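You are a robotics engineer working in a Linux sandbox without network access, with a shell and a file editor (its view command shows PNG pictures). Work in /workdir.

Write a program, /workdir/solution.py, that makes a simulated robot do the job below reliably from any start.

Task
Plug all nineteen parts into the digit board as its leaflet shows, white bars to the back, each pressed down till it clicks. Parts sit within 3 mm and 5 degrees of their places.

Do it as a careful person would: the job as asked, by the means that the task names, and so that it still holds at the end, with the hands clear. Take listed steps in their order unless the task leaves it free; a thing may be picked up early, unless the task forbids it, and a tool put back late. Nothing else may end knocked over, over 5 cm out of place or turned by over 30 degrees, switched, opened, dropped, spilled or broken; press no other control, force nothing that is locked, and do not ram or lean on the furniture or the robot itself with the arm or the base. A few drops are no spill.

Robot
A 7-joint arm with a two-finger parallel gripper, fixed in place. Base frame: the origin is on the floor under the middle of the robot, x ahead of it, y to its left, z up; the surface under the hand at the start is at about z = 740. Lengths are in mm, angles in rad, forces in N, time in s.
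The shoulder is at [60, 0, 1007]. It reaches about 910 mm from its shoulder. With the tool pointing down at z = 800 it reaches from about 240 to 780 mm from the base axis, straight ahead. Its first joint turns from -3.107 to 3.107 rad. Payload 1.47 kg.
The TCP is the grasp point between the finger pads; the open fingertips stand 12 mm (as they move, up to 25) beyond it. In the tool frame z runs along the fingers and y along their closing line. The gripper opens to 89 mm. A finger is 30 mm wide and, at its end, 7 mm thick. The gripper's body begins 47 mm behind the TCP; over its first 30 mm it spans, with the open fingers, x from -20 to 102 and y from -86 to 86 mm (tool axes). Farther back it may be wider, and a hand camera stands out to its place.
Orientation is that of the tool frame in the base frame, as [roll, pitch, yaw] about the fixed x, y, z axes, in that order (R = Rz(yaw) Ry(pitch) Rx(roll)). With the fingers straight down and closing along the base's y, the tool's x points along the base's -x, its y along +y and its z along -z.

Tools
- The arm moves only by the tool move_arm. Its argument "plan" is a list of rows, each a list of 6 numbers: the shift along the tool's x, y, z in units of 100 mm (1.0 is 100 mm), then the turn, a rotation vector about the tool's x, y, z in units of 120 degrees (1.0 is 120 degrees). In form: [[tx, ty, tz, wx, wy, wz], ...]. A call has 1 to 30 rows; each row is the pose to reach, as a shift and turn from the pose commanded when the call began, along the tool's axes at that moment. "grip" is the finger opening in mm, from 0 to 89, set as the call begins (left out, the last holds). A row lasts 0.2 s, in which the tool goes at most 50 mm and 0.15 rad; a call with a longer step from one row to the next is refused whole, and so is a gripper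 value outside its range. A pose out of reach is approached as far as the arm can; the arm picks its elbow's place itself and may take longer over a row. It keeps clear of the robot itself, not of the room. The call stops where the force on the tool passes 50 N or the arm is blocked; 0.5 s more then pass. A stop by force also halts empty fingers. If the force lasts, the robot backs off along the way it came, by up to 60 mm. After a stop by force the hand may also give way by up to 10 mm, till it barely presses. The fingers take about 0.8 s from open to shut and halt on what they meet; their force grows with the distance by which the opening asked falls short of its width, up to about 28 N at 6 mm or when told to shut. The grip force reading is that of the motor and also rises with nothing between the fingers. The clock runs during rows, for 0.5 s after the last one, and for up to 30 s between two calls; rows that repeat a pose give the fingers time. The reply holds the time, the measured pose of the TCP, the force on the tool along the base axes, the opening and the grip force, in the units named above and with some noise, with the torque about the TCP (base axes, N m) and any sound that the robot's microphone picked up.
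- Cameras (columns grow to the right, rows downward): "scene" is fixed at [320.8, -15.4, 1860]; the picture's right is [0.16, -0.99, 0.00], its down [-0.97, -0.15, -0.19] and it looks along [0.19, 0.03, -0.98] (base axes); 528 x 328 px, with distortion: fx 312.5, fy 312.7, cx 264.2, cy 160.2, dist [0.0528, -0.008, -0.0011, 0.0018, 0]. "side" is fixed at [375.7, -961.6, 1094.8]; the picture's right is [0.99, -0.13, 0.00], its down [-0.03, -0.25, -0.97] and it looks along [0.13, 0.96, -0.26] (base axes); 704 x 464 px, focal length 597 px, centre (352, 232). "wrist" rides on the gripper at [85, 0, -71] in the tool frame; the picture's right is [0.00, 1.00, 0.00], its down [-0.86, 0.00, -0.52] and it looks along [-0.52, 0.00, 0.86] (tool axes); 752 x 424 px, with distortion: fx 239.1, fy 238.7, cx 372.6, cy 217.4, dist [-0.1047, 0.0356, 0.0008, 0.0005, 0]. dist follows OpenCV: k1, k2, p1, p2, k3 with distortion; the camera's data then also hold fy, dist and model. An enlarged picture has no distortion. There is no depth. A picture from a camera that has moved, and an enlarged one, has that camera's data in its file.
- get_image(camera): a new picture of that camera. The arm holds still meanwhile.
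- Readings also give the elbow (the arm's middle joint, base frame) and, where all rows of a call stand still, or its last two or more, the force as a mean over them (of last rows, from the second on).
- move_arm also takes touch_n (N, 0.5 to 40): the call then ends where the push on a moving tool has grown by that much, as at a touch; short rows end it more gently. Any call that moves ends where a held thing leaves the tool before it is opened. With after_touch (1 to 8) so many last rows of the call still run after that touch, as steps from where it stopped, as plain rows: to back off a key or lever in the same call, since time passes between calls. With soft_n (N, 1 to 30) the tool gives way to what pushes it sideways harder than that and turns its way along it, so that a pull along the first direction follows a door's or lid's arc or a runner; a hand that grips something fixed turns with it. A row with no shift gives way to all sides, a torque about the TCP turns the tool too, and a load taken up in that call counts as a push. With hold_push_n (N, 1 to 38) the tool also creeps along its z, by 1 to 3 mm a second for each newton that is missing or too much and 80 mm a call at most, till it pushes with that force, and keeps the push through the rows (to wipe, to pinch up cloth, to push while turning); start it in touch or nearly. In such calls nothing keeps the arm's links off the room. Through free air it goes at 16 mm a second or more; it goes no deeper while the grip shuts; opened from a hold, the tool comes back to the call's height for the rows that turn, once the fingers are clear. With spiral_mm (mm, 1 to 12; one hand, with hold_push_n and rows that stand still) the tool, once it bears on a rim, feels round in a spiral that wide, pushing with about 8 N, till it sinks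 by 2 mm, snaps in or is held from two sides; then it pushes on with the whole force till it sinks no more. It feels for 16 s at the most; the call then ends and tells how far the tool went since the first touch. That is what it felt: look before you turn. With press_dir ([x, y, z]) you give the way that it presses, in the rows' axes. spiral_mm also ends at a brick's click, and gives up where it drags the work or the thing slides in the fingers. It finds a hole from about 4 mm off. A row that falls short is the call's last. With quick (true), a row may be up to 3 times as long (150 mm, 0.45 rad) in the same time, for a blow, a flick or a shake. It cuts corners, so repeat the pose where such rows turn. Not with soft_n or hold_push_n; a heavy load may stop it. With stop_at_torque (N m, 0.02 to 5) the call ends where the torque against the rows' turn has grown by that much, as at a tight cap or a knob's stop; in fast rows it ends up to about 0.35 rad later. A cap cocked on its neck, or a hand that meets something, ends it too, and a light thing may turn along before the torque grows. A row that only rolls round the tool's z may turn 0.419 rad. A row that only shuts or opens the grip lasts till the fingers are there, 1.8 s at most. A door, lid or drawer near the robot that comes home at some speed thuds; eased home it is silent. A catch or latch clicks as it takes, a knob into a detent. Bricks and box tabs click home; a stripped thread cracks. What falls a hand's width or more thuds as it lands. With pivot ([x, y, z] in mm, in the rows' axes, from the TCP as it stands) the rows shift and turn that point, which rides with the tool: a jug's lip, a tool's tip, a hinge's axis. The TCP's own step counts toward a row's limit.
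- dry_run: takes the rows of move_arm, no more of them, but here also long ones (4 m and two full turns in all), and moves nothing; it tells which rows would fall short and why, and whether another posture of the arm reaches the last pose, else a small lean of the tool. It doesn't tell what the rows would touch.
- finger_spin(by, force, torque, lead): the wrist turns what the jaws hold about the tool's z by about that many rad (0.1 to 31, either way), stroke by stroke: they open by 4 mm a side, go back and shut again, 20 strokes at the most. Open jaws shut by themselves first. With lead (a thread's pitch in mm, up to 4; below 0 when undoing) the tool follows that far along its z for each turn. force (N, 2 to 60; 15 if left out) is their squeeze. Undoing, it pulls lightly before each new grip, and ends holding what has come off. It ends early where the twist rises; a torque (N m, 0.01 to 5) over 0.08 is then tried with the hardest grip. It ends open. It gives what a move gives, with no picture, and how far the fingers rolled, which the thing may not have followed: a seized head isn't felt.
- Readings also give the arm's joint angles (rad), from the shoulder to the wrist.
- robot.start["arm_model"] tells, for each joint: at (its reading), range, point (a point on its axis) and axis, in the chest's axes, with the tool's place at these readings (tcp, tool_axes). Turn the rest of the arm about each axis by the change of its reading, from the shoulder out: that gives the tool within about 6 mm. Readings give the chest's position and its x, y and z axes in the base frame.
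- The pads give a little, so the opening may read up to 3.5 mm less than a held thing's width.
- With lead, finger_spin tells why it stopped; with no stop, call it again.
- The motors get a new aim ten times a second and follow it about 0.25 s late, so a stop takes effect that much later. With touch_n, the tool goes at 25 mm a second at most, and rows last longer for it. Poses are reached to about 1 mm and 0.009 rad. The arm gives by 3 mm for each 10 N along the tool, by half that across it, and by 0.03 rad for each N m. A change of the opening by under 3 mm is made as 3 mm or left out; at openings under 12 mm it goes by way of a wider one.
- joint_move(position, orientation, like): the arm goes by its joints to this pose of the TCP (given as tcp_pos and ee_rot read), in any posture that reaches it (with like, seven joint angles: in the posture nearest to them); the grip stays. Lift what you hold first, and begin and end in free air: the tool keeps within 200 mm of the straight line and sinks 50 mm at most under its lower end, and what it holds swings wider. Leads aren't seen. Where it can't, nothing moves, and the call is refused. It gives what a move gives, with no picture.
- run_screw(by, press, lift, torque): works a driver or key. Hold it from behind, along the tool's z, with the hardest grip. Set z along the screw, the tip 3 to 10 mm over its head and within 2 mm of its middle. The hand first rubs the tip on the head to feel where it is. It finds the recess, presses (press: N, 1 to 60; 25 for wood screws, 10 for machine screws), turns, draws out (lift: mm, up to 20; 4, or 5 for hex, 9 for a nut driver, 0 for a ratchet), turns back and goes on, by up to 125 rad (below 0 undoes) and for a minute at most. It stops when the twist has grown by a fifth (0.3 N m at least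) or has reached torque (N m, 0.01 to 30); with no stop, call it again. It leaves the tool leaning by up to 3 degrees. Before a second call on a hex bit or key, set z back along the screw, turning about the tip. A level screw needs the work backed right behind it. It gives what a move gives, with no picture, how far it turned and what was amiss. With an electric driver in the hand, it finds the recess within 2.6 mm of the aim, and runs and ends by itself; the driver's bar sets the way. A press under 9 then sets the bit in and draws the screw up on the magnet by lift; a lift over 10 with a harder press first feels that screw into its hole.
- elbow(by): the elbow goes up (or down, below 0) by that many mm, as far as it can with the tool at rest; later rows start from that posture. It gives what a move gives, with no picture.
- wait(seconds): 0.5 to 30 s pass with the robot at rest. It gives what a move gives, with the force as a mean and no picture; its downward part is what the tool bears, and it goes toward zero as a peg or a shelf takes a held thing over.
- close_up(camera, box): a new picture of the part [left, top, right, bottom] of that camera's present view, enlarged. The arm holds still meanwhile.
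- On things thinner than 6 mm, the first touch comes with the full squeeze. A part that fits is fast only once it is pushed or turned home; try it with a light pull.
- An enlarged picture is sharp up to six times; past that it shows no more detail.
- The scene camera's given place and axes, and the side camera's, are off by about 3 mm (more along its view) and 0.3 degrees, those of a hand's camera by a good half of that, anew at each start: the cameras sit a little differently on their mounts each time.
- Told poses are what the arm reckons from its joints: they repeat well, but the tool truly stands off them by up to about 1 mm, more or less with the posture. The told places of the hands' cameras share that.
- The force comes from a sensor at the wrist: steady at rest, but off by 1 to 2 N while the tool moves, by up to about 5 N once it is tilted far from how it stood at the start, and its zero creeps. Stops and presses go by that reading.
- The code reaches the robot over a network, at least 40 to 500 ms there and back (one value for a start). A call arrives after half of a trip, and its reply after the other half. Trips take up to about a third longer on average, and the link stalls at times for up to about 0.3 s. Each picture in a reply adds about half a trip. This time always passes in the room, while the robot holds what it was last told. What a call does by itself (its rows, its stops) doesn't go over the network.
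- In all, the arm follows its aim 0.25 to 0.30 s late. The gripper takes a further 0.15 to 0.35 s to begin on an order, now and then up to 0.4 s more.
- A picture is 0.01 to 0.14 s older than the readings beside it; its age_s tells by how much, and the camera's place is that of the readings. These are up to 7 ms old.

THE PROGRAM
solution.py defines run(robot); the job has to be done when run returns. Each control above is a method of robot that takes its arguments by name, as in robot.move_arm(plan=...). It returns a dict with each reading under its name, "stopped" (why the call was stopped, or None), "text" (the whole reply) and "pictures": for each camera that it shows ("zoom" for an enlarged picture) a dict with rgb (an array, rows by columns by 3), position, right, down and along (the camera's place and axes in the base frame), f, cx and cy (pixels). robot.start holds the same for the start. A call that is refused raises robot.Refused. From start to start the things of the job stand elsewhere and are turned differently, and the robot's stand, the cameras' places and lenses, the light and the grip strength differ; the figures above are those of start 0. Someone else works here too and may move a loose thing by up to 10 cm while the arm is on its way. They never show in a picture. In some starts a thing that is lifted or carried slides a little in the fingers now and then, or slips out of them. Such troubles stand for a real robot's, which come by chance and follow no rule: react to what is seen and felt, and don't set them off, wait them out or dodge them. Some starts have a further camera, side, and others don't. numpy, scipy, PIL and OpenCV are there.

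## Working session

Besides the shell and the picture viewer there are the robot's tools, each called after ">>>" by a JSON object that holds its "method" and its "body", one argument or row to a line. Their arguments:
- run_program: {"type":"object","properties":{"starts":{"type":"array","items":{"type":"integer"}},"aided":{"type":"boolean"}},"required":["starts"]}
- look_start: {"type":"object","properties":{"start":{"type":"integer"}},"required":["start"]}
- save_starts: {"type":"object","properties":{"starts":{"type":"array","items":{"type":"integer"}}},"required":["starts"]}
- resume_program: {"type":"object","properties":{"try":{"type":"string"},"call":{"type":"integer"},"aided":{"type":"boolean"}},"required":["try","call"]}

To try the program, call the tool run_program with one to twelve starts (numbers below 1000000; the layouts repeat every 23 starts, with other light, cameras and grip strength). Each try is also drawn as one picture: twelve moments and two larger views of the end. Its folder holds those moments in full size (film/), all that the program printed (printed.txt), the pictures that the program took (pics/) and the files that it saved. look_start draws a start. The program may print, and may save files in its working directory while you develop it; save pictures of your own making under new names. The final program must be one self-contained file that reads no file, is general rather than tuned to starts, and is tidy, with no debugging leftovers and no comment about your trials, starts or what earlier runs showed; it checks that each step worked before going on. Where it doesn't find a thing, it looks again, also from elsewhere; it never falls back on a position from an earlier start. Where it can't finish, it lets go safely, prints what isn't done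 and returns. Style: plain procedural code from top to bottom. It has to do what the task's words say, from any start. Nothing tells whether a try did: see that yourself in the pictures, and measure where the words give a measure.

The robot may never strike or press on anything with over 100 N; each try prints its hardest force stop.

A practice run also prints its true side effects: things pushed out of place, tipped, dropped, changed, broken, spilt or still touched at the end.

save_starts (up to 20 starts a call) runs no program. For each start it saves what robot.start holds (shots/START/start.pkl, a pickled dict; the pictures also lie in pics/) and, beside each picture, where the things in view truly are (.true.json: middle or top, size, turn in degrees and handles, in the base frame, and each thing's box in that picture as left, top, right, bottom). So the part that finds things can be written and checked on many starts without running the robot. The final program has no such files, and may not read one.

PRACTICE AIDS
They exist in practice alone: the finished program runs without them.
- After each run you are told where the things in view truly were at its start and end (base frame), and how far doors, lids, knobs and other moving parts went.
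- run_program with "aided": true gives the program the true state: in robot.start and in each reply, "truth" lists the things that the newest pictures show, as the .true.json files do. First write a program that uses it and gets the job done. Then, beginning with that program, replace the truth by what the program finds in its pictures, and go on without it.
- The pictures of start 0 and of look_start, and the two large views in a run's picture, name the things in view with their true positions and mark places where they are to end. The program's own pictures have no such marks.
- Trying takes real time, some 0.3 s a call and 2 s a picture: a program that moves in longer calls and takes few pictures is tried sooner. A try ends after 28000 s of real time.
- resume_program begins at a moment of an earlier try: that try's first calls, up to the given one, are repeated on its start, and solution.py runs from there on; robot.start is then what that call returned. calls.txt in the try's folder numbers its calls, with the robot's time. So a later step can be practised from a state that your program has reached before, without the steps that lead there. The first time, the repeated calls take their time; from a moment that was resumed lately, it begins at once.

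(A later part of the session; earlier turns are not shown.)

>>> {"method": "run_program", "body": {
  "starts": [22,5,7,13,16,8]
}}

```text
start 22: the program ran to its end; ended at 2341 s after 1421 calls; force stops 0; side effects: none; picture: runs/023_start22/film.png
truly, at the start (base frame, mm): decoder block middle [318.0, 185.0, 760.0], turned 25.0 degrees; display block middle [862.0, -351.0, 760.0], turned -97.0 degrees; beige resistor block middle [732.0, -74.0, 747.0], turned -161.0 degrees; beige resistor block middle [721.0, -262.0, 747.0], turned 84.0 degrees; beige resistor block middle [358.0, -253.0, 747.0], turned 19.0 degrees; beige resistor block middle [293.0, -186.0, 747.0], turned -18.0 degrees; beige resistor block middle [772.0, -387.0, 747.0], turned 163.0 degrees; beige resistor block middle [609.0, -475.0, 747.0], turned -23.0 degrees; beige resistor block middle [516.0, -490.0, 747.0], turned -174.0 degrees; green button block middle [759.0, 159.0, 749.0], turned -101.0 degrees; blue resistor block middle [568.0, 284.0, 747.0], turned 89.0 degrees; green button block middle [365.0, -160.0, 749.0], turned 11.0 degrees; blue resistor block middle [742.0, -10.0, 747.0], turned 145.0 degrees; green button block middle [429.0, 275.0, 749.0], turned -15.0 degrees; blue resistor block middle [310.0, 51.0, 747.0], turned -153.0 degrees; green button block middle [750.0, -450.0, 749.0], turned -119.0 degrees
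truly, at the end (base frame, mm): decoder block middle [590.0, -68.0, 771.0], turned -90.0 degrees; display block middle [590.0, -208.0, 771.0], turned -90.0 degrees; beige resistor block middle [674.0, -136.0, 769.0], turned 90.0 degrees; beige resistor block middle [506.0, -136.0, 769.0], turned 90.0 degrees; beige resistor block middle [590.0, -136.0, 769.0], turned 90.0 degrees; beige resistor block middle [534.0, -136.0, 769.0], turned 89.0 degrees; beige resistor block middle [646.0, -136.0, 769.0], turned 90.0 degrees; beige resistor block middle [618.0, -136.0, 769.0], turned 90.0 degrees; beige resistor block middle [562.0, -136.0, 769.0], turned 90.0 degrees; green button block middle [611.0, -6.0, 770.0], turned -89.0 degrees; blue resistor block middle [569.0, 48.0, 769.0], turned 90.0 degrees; green button block middle [653.0, -6.0, 770.0], turned 90.0 degrees; blue resistor block middle [611.0, 48.0, 769.0], turned 90.0 degrees; green button block middle [569.0, -6.0, 770.0], turned 90.0 degrees; blue resistor block middle [653.0, 48.0, 769.0], turned 90.0 degrees; green button block middle [527.0, -6.0, 770.0], turned -90.0 degrees
 black [ 374. -151.  747.] q2.05 -> [ 374.6 -150.9  746.4] q2.16 up[-1.   -0.02 -0.07]
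  plan d183 plug cost 7.4 (3.8) w30 o39.0 lean 64/30 over 4.0 
  held d184 [ 0.48 -0.02 -1.  ] [-0.39  0.    0.1 ] [1.78 1.78] w 29.9 sockets [0. 0.]
   touch 6 off [-0.12 -0.28  9.35] [-0.6, 0.1, 0.1]
  held d185 [0.17 4.09 0.56] [-0.22  0.    0.05] [1.45 1.45] w 29.9 sockets [0. 0.]
   touch 6 off [0.1  0.55 9.55] [-0.9, 0.2, -0.1]
  held d186 [-0.02  3.14  0.11] [-0.08 -0.    0.02] [1.41 1.41] w 29.9 sockets [0. 0.]
   touch 6 off [ 0.22 -0.12  9.31] [-1.0, 0.5, 0.0]
  held d187 [ 2.84  0.58 -0.92] [-0.06 -0.    0.01] [1.26 1.45] w 29.9 sockets [0. 0.]
   touch 6 off [-0.22 -0.62  9.18] [-0.8, 0.0, 0.1]
  held d188 [0.02 0.23 0.17] [-0.02 -0.    0.  ] [1.38 1.38] w 29.9 sockets [0. 0.]
   touch 6 off [ 0.56 -0.06  9.18] [-0.9, 0.1, 0.2]
  held d189 [ 2.84 -0.31 -1.02] [-0.04 -0.    0.01] [1.43 1.46] w 29.9 sockets [0. 0.]
   touch 6 off [-0.89  0.44  8.85] [-1.2, 0.2, 0.5]
  held d190 [0.02 0.7  0.2 ] [-0. -0. -0.] [1.44 1.44] w 29.9 sockets [0. 0.]
   touch 6 off [0.29 0.04 9.25] [-0.6, 0.3, -0.3]
  held d191 [-2.85 -0.98  0.77] [-0.03 -0.    0.01] [1.29 1.35] w 29.9 sockets [0. 0.]
   touch 6 off [-0.16 -0.29  9.05] [-0.8, 0.3, -0.2]
Trying again with the black part: the pins don't find the sockets.
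  close d192 2v black [390. -73. 747.] q2.05 -> [397.5 -71.8 746.9] q2.07 up[ 1.   -0.02 -0.06]
  plan d193 plug cost 16.2 (12.8) w30 o39.0 lean 34/60 over 7.7 
Trying again with the black part: a pose is out of reach.
   touch 3 off [-0.07  0.14  1.09] [-0.3, 0.4, -0.4]
  close d194 2v black [391. -77. 748.] q2.05 -> [390.9 -78.4 745.5] q2.19 up[ 1.   -0.    0.06]
  plan d195 plug cost 6.2 (3.4) w30 o39.0 lean 62/25 over 1.0 
  held d196 [ 1.57 -0.16  1.23] [ 0.2  -0.13  0.07] [1.78 1.79] w 29.9 sockets [0. 0.]
  held d197 [ 0.57  0.13 -2.55] [0.06 0.06 0.02] [1.25 1.32] w 29.9 sockets [0. 0.]
   touch 2.5 off [-0.2  -0.06  5.  ] [-0.3, 0.2, -0.2]
   press 25 -0.0 [-4.3, 0.8, 24.7] 18.4 True
   SHORT [518.3 -68.3 863. ] [513.3, -67.6, 847.2] [-0.6, 0.5, -0.7] [-0.12, 0.14, -0.028, 2.244, 0.003, 0.768, -0.154] ["joints allow a turn about the tool's z of: [3.316, -2.967]"]
== check 19
END 19 {'calls': 1110, 'pics': 261, 'n': 197, 't': 2339.4, 'seated': np.float64(812.000024147109)} {'viewpoints': 10, 'travel': 23, 'photograph': 6, 'find_board': 2, 'read_survey': 36, 'read_close_ups': 43, 'plan_move': 248, 'plan_drag': 13, 'measure_held': 42} wall 3815.76504445076 rss 541

start 5: the program ran to its end; ended at 2200 s after 1095 calls; force stops 0; side effects: none; picture: runs/023_start5/film.png
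truly, at the start (base frame, mm): decoder block middle [427.0, 197.0, 760.0], turned 14.0 degrees; display block middle [721.0, -517.0, 760.0], turned 55.0 degrees; beige resistor block middle [426.0, -55.0, 747.0], turned 17.0 degrees; beige resistor block middle [361.0, -167.0, 747.0], turned 91.0 degrees; beige resistor block middle [420.0, -247.0, 747.0], turned -72.0 degrees; beige resistor block middle [757.0, -373.0, 747.0], turned 106.0 degrees; beige resistor block middle [312.0, -496.0, 747.0], turned -154.0 degrees; beige resistor block middle [742.0, -276.0, 748.0], turned -138.0 degrees; beige resistor block middle [703.0, -322.0, 747.0], turned -88.0 degrees; green button block middle [743.0, 17.0, 749.0], turned -58.0 degrees; blue resistor block middle [514.0, 228.0, 747.0], turned -89.0 degrees; green button block middle [734.0, -47.0, 749.0], turned 144.0 degrees; blue resistor block middle [567.0, 42.0, 753.0], turned 180.0 degrees; green button block middle [384.0, 86.0, 749.0], turned 13.0 degrees; blue resistor block middle [625.0, 220.0, 747.0], turned 24.0 degrees; green button block middle [818.0, -398.0, 749.0], turned 176.0 degrees
truly, at the end (base frame, mm): decoder block middle [590.0, -118.0, 771.0], turned -90.0 degrees; display block middle [590.0, -258.0, 771.0], turned -90.0 degrees; beige resistor block middle [674.0, -186.0, 769.0], turned 91.0 degrees; beige resistor block middle [590.0, -186.0, 769.0], turned 90.0 degrees; beige resistor block middle [646.0, -186.0, 769.0], turned 90.0 degrees; beige resistor block middle [618.0, -186.0, 769.0], turned 90.0 degrees; beige resistor block middle [506.0, -186.0, 769.0], turned 90.0 degrees; beige resistor block middle [562.0, -186.0, 769.0], turned 90.0 degrees; beige resistor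 block middle [534.0, -186.0, 769.0], turned 91.0 degrees; green button block middle [611.0, -56.0, 770.0], turned 90.0 degrees; blue resistor block middle [527.0, -2.0, 769.0], turned -90.0 degrees; green button block middle [653.0, -56.0, 770.0], turned 90.0 degrees; blue resistor block middle [611.0, -2.0, 769.0], turned -90.0 degrees; green button block middle [569.0, -56.0, 770.0], turned 90.0 degrees; blue resistor block middle [653.0, -2.0, 769.0], turned 90.0 degrees; green button block middle [527.0, -56.0, 770.0], turned 90.0 degrees
the blue part: a pose is out of reach.
  close d114 2v blue [376.  -3. 746.] q2.05 -> [374.4  -3.3 746. ] q2.22 up[-1. -0.  0.]
  plan d115 plug cost 5.0 (1.6) w32 o41.0 lean 30/60 over 7.9 
Trying again with the blue part: a pose is out of reach.
  close d116 2v blue [374.  72. 746.] q2.05 -> [373.   72.2 746. ] q2.15 up[-1. -0. -0.]
  plan d117 plug cost 5.9 (2.8) w32 o41.0 lean 65/25 over 3.2 
  held d118 [-0.32  0.06 -0.61] [ 0.1   0.1  -0.04] [1.8 1.8] w 32.1 sockets [0. 0.]
  held d119 [ 1.85 -0.33 -4.04] [ 0.09 -0.16 -0.04] [1.25 1.26] w 32.1 sockets [0. 0.]
   touch 2.5 off [0.02 0.11 5.98] [0.4, 0.4, 0.3]
   press 25 0.6 [-2.4, 0.5, 24.4] 18.4 True
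   SHORT [527.   -1.6 858.6] [521.2, -2.0, 843.1] [0.4, 0.7, -0.4] [-0.021, 0.157, 0.017, 2.234, -0.007, 0.763, 0.003] ["joints allow a turn about the tool's z of: [3.142, -3.142]"]
== red [72. 22.] t=2080.9 call 986 pic 215 wall 3121
  close d120 2v red [ 409. -122.  745.] q2.13 -> [ 409.3 -122.   745. ] q2.17 up[-1.  0.  0.]
  plan d121 plug cost 3.3 (2.0) w30 o39.0 lean 45/45 over 6.8 
  held d122 [-0.81 -0.02 -2.65] [-0.01 -0.    0.06] [1.44 1.46] w 30.0 sockets [0. 0.]
  held d123 [ 0.36 -0.13  0.48] [ 0.   -0.   -0.01] [1.53 1.53] w 30.0 sockets [0. 0.]
   touch 2.5 off [ 0.33 -0.38  5.58] [0.5, 0.6, 0.3]
   press 25 0.4 [-2.7, 1.2, 24.3] 18.4 True
   SHORT [ 661.4 -118.5  861.6] [656.3, -117.5, 841.0] [0.4, 0.4, -0.6] [-0.201, 0.6, 0.009, 1.573, -0.007, 0.981, -0.192] ["joints allow a turn about the tool's z of: [3.665, -3.316]"]
== black [-72.  22.] t=2133.2 call 1015 pic 220 wall 3190
  close d124 2v black [ 615. -490.  745.] q2.04 -> [ 614.9 -489.8  745. ] q2.08 up[ 1.  0. -0.]
  plan d125 plug cost 4.5 (2.1) w30 o39.0 lean 30/60 over 6.4 
  held d126 [-0.24  0.21 -1.67] [ 0.01 -0.66  0.03] [1.82 1.82] w 30.0 sockets [ 0.27 -0.57]
  held d127 [0.31 0.06 0.45] [-0.03 -0.19 -0.05] [1.76 1.76] w 30.0 sockets [0. 0.]
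   touch 2.5 off [ 0.43 -0.2   5.68] [0.0, 0.7, 0.2]
   press 25 0.6 [-2.4, 1.2, 24.6] 18.4 True
   SHORT [ 517.5 -118.2  861.7] [512.9, -117.0, 845.5] [0.2, 0.4, -0.5] [-0.258, 0.171, 0.007, 2.206, -0.002, 0.775, -0.248] ["joints allow a turn about the tool's z of: [3.316, -2.793]"]
== check 19
END 19 {'calls': 823, 'pics': 227, 'n': 127, 't': 2199.6, 'seated': np.float64(810.0183341523466)} {'viewpoints': 13, 'travel': 22, 'photograph': 6, 'find_board': 3, 'read_survey': 124, 'read_close_ups': 32, 'plan_move': 162, 'measure_held': 12, 'plan_drag': 7} wall 3290.3634452819824 rss 593

start 7: the program ran to its end; ended at 2903 s after 1670 calls; force stops 0; side effects: none; picture: runs/023_start7/film.png
truly, at the start (base frame, mm): decoder block middle [624.0, 265.0, 760.0], turned -11.0 degrees; display block middle [569.0, -490.0, 760.0], turned -42.0 degrees; beige resistor block middle [321.0, 25.0, 747.0], turned -87.0 degrees; beige resistor block middle [346.0, -355.0, 747.0], turned 108.0 degrees; beige resistor block middle [730.0, -100.0, 747.0], turned -134.0 degrees; beige resistor block middle [645.0, -502.0, 747.0], turned -9.0 degrees; beige resistor block middle [818.0, -379.0, 747.0], turned -9.0 degrees; beige resistor block middle [701.0, -459.0, 747.0], turned 36.0 degrees; beige resistor block middle [748.0, -305.0, 747.0], turned -26.0 degrees; green button block middle [730.0, 79.0, 749.0], turned 157.0 degrees; blue resistor block middle [629.0, 91.0, 757.0], turned 83.0 degrees; green button block middle [516.0, 276.0, 749.0], turned 163.0 degrees; blue resistor block middle [315.0, 195.0, 747.0], turned 151.0 degrees; green button block middle [684.0, 257.0, 749.0], turned -113.0 degrees; blue resistor block middle [358.0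, 267.0, 747.0], turned -26.0 degrees; green button block middle [356.0, -53.0, 749.0], turned -92.0 degrees
truly, at the end (base frame, mm): decoder block middle [590.0, -68.0, 771.0], turned -90.0 degrees; display block middle [590.0, -208.0, 771.0], turned -90.0 degrees; beige resistor block middle [618.0, -136.0, 769.0], turned 91.0 degrees; beige resistor block middle [674.0, -136.0, 769.0], turned 90.0 degrees; beige resistor block middle [590.0, -136.0, 769.0], turned 90.0 degrees; beige resistor block middle [562.0, -136.0, 769.0], turned 90.0 degrees; beige resistor block middle [534.0, -136.0, 769.0], turned 90.0 degrees; beige resistor block middle [506.0, -136.0, 769.0], turned -90.0 degrees; beige resistor block middle [646.0, -136.0, 769.0], turned 90.0 degrees; green button block middle [527.0, -6.0, 770.0], turned -90.0 degrees; blue resistor block middle [569.0, 48.0, 769.0], turned 90.0 degrees; green button block middle [611.0, -6.0, 770.0], turned 90.0 degrees; blue resistor block middle [527.0, 48.0, 769.0], turned 90.0 degrees; green button block middle [569.0, -6.0, 770.0], turned 90.0 degrees; blue resistor block middle [653.0, 48.0, 769.0], turned 90.0 degrees; green button block middle [653.0, -6.0, 770.0], turned 90.0 degrees
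ose d204 2v black [ 387. -151.  747.] q2.05 -> [ 402.3 -158.3  746.5] q2.16 up[-0.99  0.11 -0.  ]
  plan d205 plug cost 12.6 (4.6) w30 o39.0 lean 41/50 over 7.6 
   REFUSED it found no way there; nothing moved [491. -68. 848.] [-0.21 -0.06  0.06  2.6   2.72  0.3   0.31] from [ 395. -166.  846.] [-0.78  0.04 -0.02  2.47  0.83  1.03 -2.57]
  trace [491. -68. 848.]
  held d206 [-0.04 -0.11  0.73] [-0.32 -0.   -0.02] [1.35 1.75] w 30.8 sockets [0. 0.]
   touch 6 off [0.56 0.64 4.44] [-0.3, 0.9, 1.9]
  held d207 [-2.7  -5.72 -0.22] [0.01 0.   0.  ] [1.35 1.5 ] w 30.4 sockets [0. 0.]
   touch 6 off [-0.34 -0.28  5.35] [-0.8, 0.9, 1.5]
  held d208 [ 2.93 -1.01  0.25] [-0.18  0.01 -0.01] [1.27 1.39] w 30.4 sockets [0. 0.]
   touch 6 off [ 0.2  -0.32  5.56] [-0.8, 0.5, 1.8]
  held d209 [-0.48 -5.53 -0.08] [-0.01 -0.    0.  ] [1.36 1.42] w 30.4 sockets [0. 0.]
   touch 6 off [-0.09 -0.05  5.36] [-1.0, 1.0, 2.1]
  held d210 [ 2.29 -1.88  0.6 ] [-0.05  0.   -0.  ] [1.36 1.38] w 30.4 sockets [0. 0.]
   touch 6 off [0.2  0.09 5.43] [-0.5, 1.2, 1.9]
  held d211 [-2.89  0.68 -0.18] [-0.01  0.   -0.  ] [1.35 1.36] w 30.4 sockets [0. 0.]
   touch 6 off [0.91 0.28 5.43] [-0.7, 1.2, 1.9]
  held d212 [-2.34  0.77  0.09] [ 0.06 -0.    0.  ] [1.39 1.42] w 30.4 sockets [0. 0.]
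   touch 6 off [ 0.16 -0.07  5.66] [-0.4, 1.0, 2.1]
  held d213 [ 3.07 -0.25 -0.33] [-0.08  0.01 -0.01] [1.34 1.4 ] w 30.4 sockets [0. 0.]
   touch 6 off [ 0.44 -0.19  5.32] [-1.0, 0.8, 2.0]
Trying again with the black part: the pins don't find the sockets.
   touch 3 off [-0.59  0.79  0.96] [-0.7, 0.9, 1.8]
  close d214 2v black [389.   3. 748.] q2.05 -> [375.5   3.4 746.6] q2.14 up[-1. -0. -0.]
  plan d215 plug cost 15.8 (13.2) w30 o39.0 lean 65/25 over 0.4 
  held d216 [-0.84 -0.3   0.94] [-0.33 -0.14  0.12] [1.8  1.83] w 30.1 sockets [0. 0.]
  held d217 [ 1.21 -0.09 -0.1 ] [-0.1   0.14  0.04] [1.75 1.76] w 30.1 sockets [0. 0.]
   touch 2.5 off [-0.01  0.33  4.81] [-0.2, 0.8, 1.5]
   press 25 -0.6 [-2.9, 0.9, 24.1] 18.5 True
   SHORT [518.2 -67.6 861. ] [512.9, -66.2, 846.6] [-0.3, 0.4, 0.5] [-0.175, 0.14, 0.03, 2.246, -0.005, 0.764, -0.145] ["joints allow a turn about the tool's z of: [3.142, -2.967]"]
== check 19
END 19 {'calls': 1289, 'pics': 319, 'n': 217, 't': 2901.5, 'seated': np.float64(811.5918184250764)} {'viewpoints': 14, 'travel': 27, 'photograph': 8, 'find_board': 3, 'read_survey': 78, 'read_close_ups': 74, 'plan_move': 336, 'measure_held': 46, 'plan_drag': 14} wall 4651.780281543732 rss 582

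start 13: the program ran to its end; ended at 1784 s after 957 calls; force stops 0; side effects: none; picture: runs/023_start13/film.png
truly, at the start (base frame, mm): decoder block middle [735.0, 73.0, 760.0], turned 23.0 degrees; display block middle [683.0, -278.0, 766.0], turned -90.0 degrees; beige resistor block middle [518.0, 371.0, 747.0], turned -79.0 degrees; beige resistor block middle [486.0, -362.0, 747.0], turned -106.0 degrees; beige resistor block middle [625.0, -170.0, 759.0], turned -35.0 degrees; beige resistor block middle [445.0, -360.0, 747.0], turned -118.0 degrees; beige resistor block middle [747.0, -203.0, 747.0], turned -10.0 degrees; beige resistor block middle [818.0, -278.0, 747.0], turned -12.0 degrees; beige resistor block middle [723.0, -121.0, 752.0], turned -172.0 degrees; green button block middle [346.0, 92.0, 749.0], turned 27.0 degrees; blue resistor block middle [574.0, 192.0, 751.0], turned 0.0 degrees; green button block middle [426.0, -9.0, 749.0], turned -76.0 degrees; blue resistor block middle [362.0, 155.0, 747.0], turned -9.0 degrees; green button block middle [596.0, 379.0, 749.0], turned 62.0 degrees; blue resistor block middle [798.0, 262.0, 747.0], turned -136.0 degrees; green button block middle [735.0, -61.0, 749.0], turned -73.0 degrees
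truly, at the end (base frame, mm): decoder block middle [590.0, 32.0, 771.0], turned -90.0 degrees; display block middle [590.0, -108.0, 771.0], turned -90.0 degrees; beige resistor block middle [674.0, -36.0, 769.0], turned 90.0 degrees; beige resistor block middle [646.0, -36.0, 769.0], turned 90.0 degrees; beige resistor block middle [506.0, -36.0, 769.0], turned -90.0 degrees; beige resistor block middle [618.0, -36.0, 769.0], turned 90.0 degrees; beige resistor block middle [590.0, -36.0, 769.0], turned 90.0 degrees; beige resistor block middle [562.0, -36.0, 769.0], turned 90.0 degrees; beige resistor block middle [534.0, -36.0, 769.0], turned 90.0 degrees; green button block middle [653.0, 94.0, 770.0], turned 90.0 degrees; blue resistor block middle [653.0, 148.0, 769.0], turned 90.0 degrees; green button block middle [527.0, 94.0, 770.0], turned 90.0 degrees; blue resistor block middle [569.0, 148.0, 769.0], turned 90.0 degrees; green button block middle [611.0, 94.0, 770.0], turned 90.0 degrees; blue resistor block middle [527.0, 148.0, 769.0], turned 90.0 degrees; green button block middle [569.0, 94.0, 770.0], turned 90.0 degrees
s 25 -0.2 [-3.1, 0.2, 23.1] 18.3 True
   SHORT [662.1  33.1 862.4] [657.3, 32.7, 842.2] [-0.7, 0.2, -0.2] [0.082, 0.569, -0.031, 1.621, 0.017, 0.967, 0.042] ["joints allow a turn about the tool's z of: [3.491, -3.665]"]
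== black [-72.  22.] t=1608.6 call 829 pic 176 wall 2479
  close d104 2v black [ 333. -144.  745.] q1.91 -> [ 332.9 -144.2  746.4] q2.13 up[1. 0. 0.]
  plan d105 plug cost 6.6 (3.1) w30 o39.0 lean 60/30 over 3.2 
  held d106 [-0.19  3.99 -0.55] [-0.22  0.01 -0.06] [1.44 1.45] w 30.0 sockets [0. 0.]
   touch 6 off [-0.19  0.25 10.47] [-0.2, 0.5, 1.3]
  held d107 [-0.35 -0.12  0.41] [-0.17  0.01 -0.05] [1.37 1.37] w 30.0 sockets [0. 0.]
   touch 6 off [-0.14 -0.51 10.57] [-0.6, 0.4, 1.5]
  held d108 [ 0.06 -0.18 -0.17] [-0.07  0.   -0.02] [1.37 1.45] w 30.0 sockets [0. 0.]
   touch 6 off [ 0.42  0.33 10.54] [-0.3, 0.7, 0.9]
  held d109 [-0.25  0.37  0.35] [-0.1   0.01 -0.02] [1.43 1.44] w 30.0 sockets [0. 0.]
   touch 6 off [ 0.07  0.64 10.7 ] [-0.6, 0.0, 1.0]
  held d110 [ 0.03 -0.01 -0.1 ] [-0.08 -0.   -0.02] [1.26 1.49] w 30.0 sockets [0. 0.]
   touch 6 off [-0.3  -0.54 10.36] [-0.3, 0.2, 1.0]
  held d111 [-2.8   3.46 -1.39] [0.07 0.   0.02] [1.39 1.41] w 30.0 sockets [0. 0.]
   touch 6 off [0.2  0.49 9.57] [-0.2, 0.3, 0.9]
  held d112 [ 2.55 -0.99  1.33] [-0.11  0.01 -0.03] [1.28 1.39] w 30.0 sockets [0. 0.]
   touch 6 off [-0.05  0.04 10.34] [0.0, 0.2, 0.7]
  held d113 [ 0.03 -0.06 -0.32] [0.02 0.   0.01] [1.34 1.46] w 30.0 sockets [0. 0.]
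   touch 6 off [-0.32  0.07 10.65] [-0.3, 0.3, 1.5]
Trying again with the black part: the pins don't find the sockets.
  close d114 2v black [390.  98. 746.] q2.05 -> [396.3 100.8 746.4] q2.06 up[-1. -0. -0.]
  plan d115 plug cost 6.0 (3.4) w30 o39.0 lean 65/25 over 0.4 
  held d116 [ 0.63 -0.05  0.26] [-0.21 -0.    0.08] [1.84 1.84] w 30.0 sockets [0. 0.]
  held d117 [ 1.28 -0.24  0.05] [ 0.04  0.33 -0.01] [1.79 1.8 ] w 30.0 sockets [0. 0.]
   touch 2.5 off [-0.04 -0.01  5.13] [-0.4, 0.1, 0.5]
   press 25 -0.2 [-5.0, -0.3, 25.8] 18.3 True
   SHORT [517.9  32.8 862.5] [513.1, 32.1, 846.4] [-0.3, 0.0, 0.0] [0.087, 0.127, -0.016, 2.262, -0.002, 0.759, 0.077] ["joints allow a turn about the tool's z of: [2.967, -3.142]"]
== check 19
END 19 {'calls': 728, 'pics': 194, 'n': 117, 't': 1783.8, 'seated': np.float64(811.3733446916384)} {'viewpoints': 10, 'travel': 18, 'photograph': 5, 'find_board': 3, 'read_survey': 72, 'read_close_ups': 23, 'plan_move': 131, 'measure_held': 18} wall 2752.4994280338287 rss 591

start 16: the program ran to its end; ended at 1945 s after 1193 calls; force stops 0; side effects: none; picture: runs/023_start16/film.png
truly, at the start (base frame, mm): decoder block middle [315.0, -45.0, 760.0], turned 14.0 degrees; display block middle [580.0, -514.0, 760.0], turned -5.0 degrees; beige resistor block middle [392.0, -19.0, 747.0], turned 54.0 degrees; beige resistor block middle [756.0, -498.0, 747.0], turned -7.0 degrees; beige resistor block middle [413.0, -327.0, 747.0], turned 164.0 degrees; beige resistor block middle [815.0, -432.0, 747.0], turned -104.0 degrees; beige resistor block middle [416.0, -431.0, 747.0], turned 40.0 degrees; beige resistor block middle [733.0, -283.0, 747.0], turned 72.0 degrees; beige resistor block middle [452.0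, -246.0, 747.0], turned 8.0 degrees; green button block middle [363.0, 47.0, 749.0], turned 1.0 degrees; blue resistor block middle [648.0, 215.0, 747.0], turned -81.0 degrees; green button block middle [458.0, -78.0, 749.0], turned -156.0 degrees; blue resistor block middle [403.0, 119.0, 747.0], turned 22.0 degrees; green button block middle [731.0, -63.0, 749.0], turned -39.0 degrees; blue resistor block middle [357.0, -129.0, 747.0], turned -37.0 degrees; green button block middle [674.0, -503.0, 749.0], turned 63.0 degrees
truly, at the end (base frame, mm): decoder block middle [590.0, -118.0, 771.0], turned -90.0 degrees; display block middle [590.0, -258.0, 771.0], turned -90.0 degrees; beige resistor block middle [646.0, -186.0, 769.0], turned 90.0 degrees; beige resistor block middle [534.0, -186.0, 769.0], turned 90.0 degrees; beige resistor block middle [674.0, -186.0, 769.0], turned 90.0 degrees; beige resistor block middle [506.0, -186.0, 769.0], turned 90.0 degrees; beige resistor block middle [618.0, -186.0, 769.0], turned 90.0 degrees; beige resistor block middle [590.0, -186.0, 769.0], turned 91.0 degrees; beige resistor block middle [562.0, -186.0, 769.0], turned 90.0 degrees; green button block middle [569.0, -56.0, 770.0], turned 90.0 degrees; blue resistor block middle [611.0, -2.0, 769.0], turned -90.0 degrees; green button block middle [653.0, -56.0, 770.0], turned 89.0 degrees; blue resistor block middle [527.0, -2.0, 769.0], turned -90.0 degrees; green button block middle [611.0, -56.0, 770.0], turned 90.0 degrees; blue resistor block middle [653.0, -2.0, 769.0], turned 89.0 degrees; green button block middle [527.0, -56.0, 770.0], turned 89.0 degrees
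ose d146 2v black [ 389. -127.  747.] q2.05 -> [ 389.2 -127.7  745.2] q2.21 up[-1.    0.08 -0.01]
  plan d147 plug cost 8.5 (5.0) w30 o39.0 lean 60/30 over 3.1 
  held d148 [-0.56 -0.28 -0.07] [ 0.37 -0.   -0.11] [1.58 1.78] w 30.5 sockets [0. 0.]
   touch 6 off [ 0.55 -0.01 10.4 ] [-1.0, 1.0, -1.0]
  held d149 [-1.17  0.08 -3.37] [ 0.03  0.01 -0.01] [1.33 1.43] w 30.5 sockets [0. 0.]
   touch 6 off [-0.68  0.12  7.23] [-1.2, 1.3, -0.5]
  held d150 [2.68 0.16 3.11] [ 0.29  0.19 -0.09] [1.55 1.73] w 30.5 sockets [0. 0.]
   touch 6 off [ 0.95 -0.03  8.22] [-0.6, 0.8, -0.8]
  held d151 [-1.84 -0.08 -3.37] [-0.06  0.01  0.01] [1.4  1.52] w 30.5 sockets [0. 0.]
   touch 6 off [-0.52 -0.48  6.96] [-0.6, 0.9, -1.0]
  held d152 [ 0.84 -0.03  3.74] [ 0.04 -0.16 -0.02] [1.73 1.74] w 30.5 sockets [0. 0.]
   touch 6 off [-0.68 -0.64 10.42] [-1.1, 1.0, -1.0]
  held d153 [-1.81  0.3   0.7 ] [ 0.12 -0.02 -0.04] [1.73 1.77] w 30.5 sockets [0. 0.]
   touch 6 off [ 0.83  1.3  10.47] [-1.4, 1.0, -0.1]
  held d154 [ 0.56  3.11 -0.  ] [ 0.12 -0.02 -0.03] [1.56 1.59] w 30.5 sockets [0. 0.]
   touch 6 off [-0.21 -0.57 10.31] [-0.9, 0.8, -0.9]
  held d155 [ 0.42  0.64 -0.42] [ 0.14 -0.02 -0.04] [1.55 1.58] w 30.5 sockets [0. 0.]
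   touch 6 off [0.18 0.05 9.94] [-1.0, 1.3, -0.4]
Trying again with the black part: the pins don't find the sockets.
   touch 3 off [-0.32  0.03  1.25] [-0.9, -1.2, 0.4]
  close d156 2v black [390. -47. 747.] q2.05 -> [395.4 -48.2 747.4] q1.97 up[ 0.97 -0.24  0.03]
  close d157 3v black [395. -48. 747.] q1.97 -> [394.4 -48.  746.1] q2.02 up[-1.  0.  0.]
  close d158 4v black [394. -48. 746.] q2.02 -> [394.4 -48.1 746.1] q2.01 up[-1.  0.  0.]
  plan d159 plug cost 4.1 (2.1) w30 o39.0 lean 45/45 over 6.8 
  held d160 [ 0.48  0.34 -2.69] [ 0.   -0.   -0.01] [1.54 1.6 ] w 30.0 sockets [0. 0.]
  held d161 [-0.47 -0.32  0.24] [ 0.   -0.   -0.02] [1.64 1.66] w 30.0 sockets [0. 0.]
   touch 2.5 off [ 0.04 -0.34  5.  ] [0.0, 0.0, -0.1]
   press 25 -0.5 [-3.2, 0.3, 23.8] 18.4 True
   SHORT [ 518.2 -118.   860.6] [513.3, -116.7, 844.8] [-0.2, 0.4, -1.2] [-0.202, 0.173, -0.051, 2.206, 0.016, 0.773, -0.265] ["joints allow a turn about the tool's z of: [3.316, -2.793]"]
== check 19
END 19 {'calls': 923, 'pics': 233, 'n': 161, 't': 1945.2, 'seated': np.float64(811.098607794822)} {'viewpoints': 11, 'travel': 20, 'photograph': 6, 'find_board': 2, 'read_survey': 60, 'read_close_ups': 44, 'plan_move': 196, 'measure_held': 28, 'plan_drag': 5} wall 3208.8107595443726 rss 603

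start 8: the program ran to its end; ended at 1714 s after 940 calls; force stops 0; side effects: none; picture: runs/023_start8/film.png
truly, at the start (base frame, mm): decoder block middle [335.0, 317.0, 760.0], turned 50.0 degrees; display block middle [375.0, -258.0, 760.0], turned -132.0 degrees; beige resistor block middle [644.0, 373.0, 747.0], turned 91.0 degrees; beige resistor block middle [652.0, -364.0, 747.0], turned 88.0 degrees; beige resistor block middle [583.0, -172.0, 751.0], turned -180.0 degrees; beige resistor block middle [824.0, -243.0, 747.0], turned 92.0 degrees; beige resistor block middle [752.0, -131.0, 747.0], turned 43.0 degrees; beige resistor block middle [521.0, -171.0, 751.0], turned -180.0 degrees; beige resistor block middle [725.0, -27.0, 747.0], turned -98.0 degrees; green button block middle [457.0, 155.0, 754.0], turned 0.0 degrees; blue resistor block middle [454.0, 100.0, 747.0], turned 36.0 degrees; green button block middle [578.0, 366.0, 749.0], turned 168.0 degrees; blue resistor block middle [447.0, -6.0, 747.0], turned 166.0 degrees; green button block middle [324.0, 192.0, 749.0], turned 27.0 degrees; blue resistor block middle [747.0, 57.0, 747.0], turned -33.0 degrees; green button block middle [826.0, -307.0, 749.0], turned 126.0 degrees
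truly, at the end (base frame, mm): decoder block middle [590.0, 32.0, 771.0], turned -90.0 degrees; display block middle [590.0, -108.0, 771.0], turned -90.0 degrees; beige resistor block middle [674.0, -36.0, 769.0], turned 90.0 degrees; beige resistor block middle [506.0, -36.0, 769.0], turned 90.0 degrees; beige resistor block middle [590.0, -36.0, 769.0], turned 90.0 degrees; beige resistor block middle [618.0, -36.0, 769.0], turned 90.0 degrees; beige resistor block middle [646.0, -36.0, 769.0], turned 89.0 degrees; beige resistor block middle [562.0, -36.0, 769.0], turned -90.0 degrees; beige resistor block middle [534.0, -36.0, 769.0], turned 91.0 degrees; green button block middle [527.0, 94.0, 770.0], turned 91.0 degrees; blue resistor block middle [569.0, 148.0, 769.0], turned 90.0 degrees; green button block middle [611.0, 94.0, 770.0], turned 90.0 degrees; blue resistor block middle [653.0, 148.0, 769.0], turned 90.0 degrees; green button block middle [653.0, 94.0, 770.0], turned 91.0 degrees; blue resistor block middle [527.0, 148.0, 769.0], turned 89.0 degrees; green button block middle [569.0, 94.0, 770.0], turned 90.0 degrees
-0.01] [1.83 1.83] w 32.0 sockets [0. 0.]
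   touch 2.5 off [ 0.22 -0.07  4.39] [-0.1, -0.5, 0.8]
   press 25 -0.9 [-3.6, -1.2, 24.2] 18.4 True
   SHORT [527.2 148.2 860.2] [522.8, 146.8, 843.5] [0.2, -0.4, -0.1] [0.307, 0.229, 0.002, 2.133, -0.002, 0.796, 0.309] ["joints allow a turn about the tool's z of: [2.793, -3.491]"]
== red [72. 22.] t=1564.6 call 823 pic 166 wall 2481
  close d104 2v red [ 342. -337.  747.] q2.11 -> [ 341.8 -337.2  746.3] q2.19 up[-0.99 -0.09 -0.04]
  plan d105 plug cost 6.7 (4.1) w30 o39.0 lean 38/55 over 7.2 
  held d106 [ 0.41 -0.19 -0.17] [-0.13 -0.28  0.51] [1.44 1.44] w 30.4 sockets [-0.79 -0.45]
   SHORT [633.62  32.14 792.86] [633.3, 31.9, 796.3] [-1.6, 0.2, 3.7] [0.113, 0.648, -0.01, 2.395, 0.117, -0.859, -0.002] ["joints allow a turn about the tool's z of: [5.061, -5.236]"]
   SHORT [633.62  32.14 806.38] [633.5, 32.0, 802.8] [0.6, 0.6, -0.9] [0.113, 0.62, -0.01, 2.403, 0.115, -0.834, -0.005] ["joints allow a turn about the tool's z of: [5.061, -5.236]"]
  held d107 [-0.17 -0.41  0.15] [-0.19 -0.12  0.74] [1.61 1.61] w 30.4 sockets [0. 0.]
  held d108 [-0.58 -0.05  0.25] [-0.22  0.5   0.86] [1.71 1.71] w 30.4 sockets [0. 0.]
  held d109 [ 0.42 -0.12 -0.03] [-0.12 -0.49  0.45] [1.74 1.74] w 30.4 sockets [0. 0.]
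   touch 2.5 off [ 0.19 -0.38  4.49] [-0.4, -0.8, 0.6]
   press 25 -0.8 [-3.8, -0.9, 24.4] 18.8 True
   SHORT [662.1  31.8 862.3] [656.8, 31.5, 841.9] [0.1, -0.6, -0.1] [0.052, 0.567, 0.002, 1.625, -0.003, 0.963, 0.058] ["joints allow a turn about the tool's z of: [3.491, -3.665]"]
== black [-72.  22.] t=1638.6 call 860 pic 173 wall 2603
  close d110 2v black [345.  50. 747.] q2.03 -> [345.5  50.2 746.8] q2.06 up[-1. -0. -0.]
  plan d111 plug cost 6.7 (3.2) w30 o39.0 lean 60/30 over 3.2 
  held d112 [ 3.    0.59 -1.89] [-0.02  0.    0.  ] [1.36 1.7 ] w 30.0 sockets [0. 0.]
  held d113 [-1.84  0.18 -7.55] [ 0.01 -0.   -0.01] [1.14 1.18] w 30.0 sockets [0. 0.]
   touch 2.5 off [0.59 0.23 4.79] [-0.2, -0.9, 0.6]
   press 25 -1.0 [-4.9, -0.9, 26.1] 18.4 True
   SHORT [518.7  32.4 860.8] [513.2, 31.7, 846.0] [-0.2, -0.6, 0.1] [0.063, 0.127, 0.007, 2.264, -0.003, 0.754, 0.072] ["joints allow a turn about the tool's z of: [2.967, -3.142]"]
== check 19
END 19 {'calls': 716, 'pics': 180, 'n': 113, 't': 1712.0, 'seated': np.float64(811.8079706255025)} {'viewpoints': 9, 'travel': 17, 'photograph': 4, 'find_board': 3, 'read_survey': 49, 'read_close_ups': 25, 'plan_move': 185, 'measure_held': 14} wall 2718.0492446422577 rss 575
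```

View /workdir/runs/023_start22/film.png

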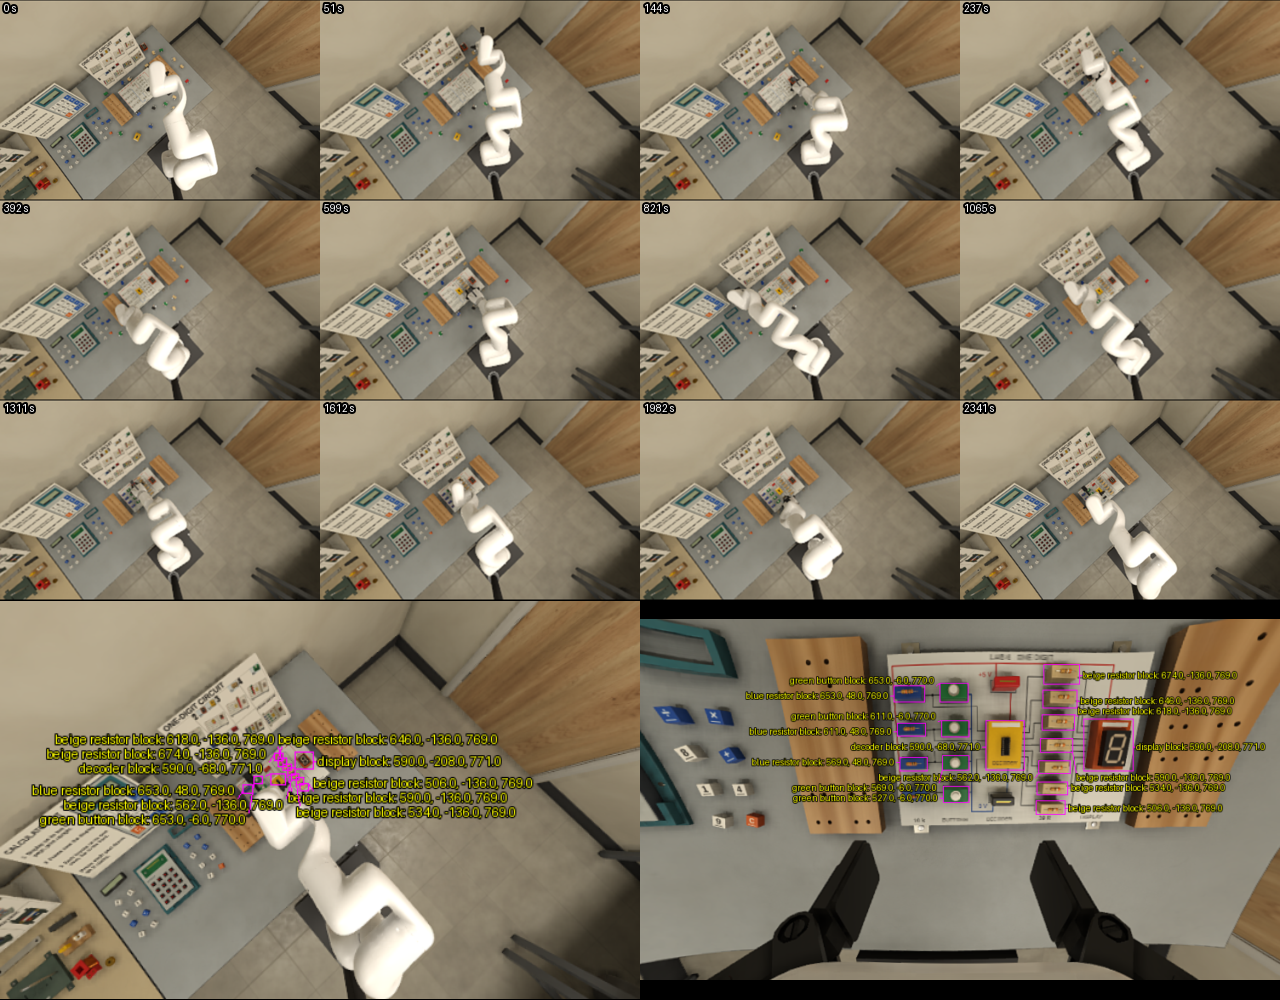

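```bash
cd /workdir; cp -r src dev/src_023b; for s in 22 5 7 13 16 8; do echo "--- $s"; grep -E "^(Trying|While|Not)|SLIP|STOP|heard|dragplan|survey|REFUSED" runs/023_start$s/printed.txt | sed -E 's/survey d[0-9]+.*/survey/; s/REFUSED (.{30}).*/REFUSED \1/; s/dragplan.*/dragplan/' | sort | uniq -c | sort -rn | cut -c1-150; done; ls runs/023_start22/film
```

```text
--- 22
     10    REFUSED it found no way there; nothing
      6 Trying again with the black part: a pose is out of reach.
      4 Trying again with the red part: the pins don't find the sockets.
      4 Trying again with the black part: the pins don't find the sockets.
      2   dragplan
      1 END 19 {'calls': 1110, 'pics': 261, 'n': 197, 't': 2339.4, 'seated': np.float64(812.000024147109)} {'viewpoints': 10, 'travel': 23, 'photograp
      1   survey
--- 5
      9    REFUSED it found no way there; nothing
      4   survey
      2 Trying again with the blue part: a pose is out of reach.
      2   dragplan
      1 Trying again with the green part: the part slipped.
      1 Trying again with the display part: the part slipped.
      1 Trying again with the display part: the part isn't where it was.
      1 Trying again with the blue part: the part slipped.
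      1 END 19 {'calls': 823, 'pics': 227, 'n': 127, 't': 2199.6, 'seated': np.float64(810.0183341523466)} {'viewpoints': 13, 'travel': 22, 'photograp
      1    SLIP 34.0 [ 698.8 -502.6  842.4]
      1    SLIP 22.7 [ 458.5 -225.6  867.9]
      1    SLIP 21.9 [405.4  73.8 783.8]
--- 7
     15    REFUSED it found no way there; nothing
      7 Trying again with the black part: the pins don't find the sockets.
      5 Trying again with the green part: a pose is out of reach.
      3 Trying again with the black part: a pose is out of reach.
      3   survey
      2   dragplan
      1 While clearing the hand: the part slipped.
      1 Trying again with the beige part: the pins don't find the sockets.
      1 Trying again with the beige part: the part slipped.
      1 Trying again with the beige part: the hand didn't get where it was sent.
      1 END 19 {'calls': 1289, 'pics': 319, 'n': 217, 't': 2901.5, 'seated': np.float64(811.5918184250764)} {'viewpoints': 14, 'travel': 27, 'photogra
      1    SLIP 22.4 [ 499.7 -256.5  864.1]
      1    SLIP 22.4 [ 343.3 -179.6  844.3]
--- 13
      7    REFUSED it found no way there; nothing
      3   survey
      1 Trying again with the blue part: the part slipped.
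      1 Trying again with the black part: the pins don't find the sockets.
      1 END 19 {'calls': 728, 'pics': 194, 'n': 117, 't': 1783.8, 'seated': np.float64(811.3733446916384)} {'viewpoints': 10, 'travel': 18, 'photograp
      1    SLIP 23.9 [430.7 385.  861.4]
--- 16
     10    REFUSED it found no way there; nothing
      2 Trying again with the blue part: a pose is out of reach.
      2 Trying again with the black part: the pins don't find the sockets.
      2   survey
      1 Trying again with the red part: the part sits too badly in the fingers.
      1 Trying again with the beige part: the pins don't find the sockets.
      1 END 19 {'calls': 923, 'pics': 233, 'n': 161, 't': 1945.2, 'seated': np.float64(811.098607794822)} {'viewpoints': 11, 'travel': 20, 'photograph
      1   dragplan
      1    STOP stopped in row 4: the held thing left the tool; the commanded pose is now the measured one [556.7, -182.9, 822.6] [-0.1, 0.7, -0.4]
      1    STOP stopped in row 4: the held thing left the tool; the commanded pose is now the measured one [501.1, -183.7, 824.5] [-0.5, 1.0, -0.6]
      1    STOP stopped in row 3: the held thing left the tool; the commanded pose is now the measured one [529.5, -183.4, 820.7] [-0.3, 0.8, -0.4]
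--- 8
     10    REFUSED it found no way there; nothing
      2 While clearing the hand: the hand didn't get where it was sent.
      2   survey
      1 Trying again with the blue part: the part isn't where it was.
      1 Trying again with the beige part: the hand didn't get where it was sent.
      1 END 19 {'calls': 716, 'pics': 180, 'n': 113, 't': 1712.0, 'seated': np.float64(811.8079706255025)} {'viewpoints': 9, 'travel': 17, 'photograph
      1    STOP stopped in row 1: the arm was blocked; the commanded pose is now the measured one [496.4, -31.4, 864.1] [0.1, 4.3, -7.0]
00_0s.png
01_51s.png
02_144s.png
03_237s.png
04_392s.png
05_599s.png
06_821s.png
07_1065s.png
08_1311s.png
09_1612s.png
10_1982s.png
11_2341s.png
```

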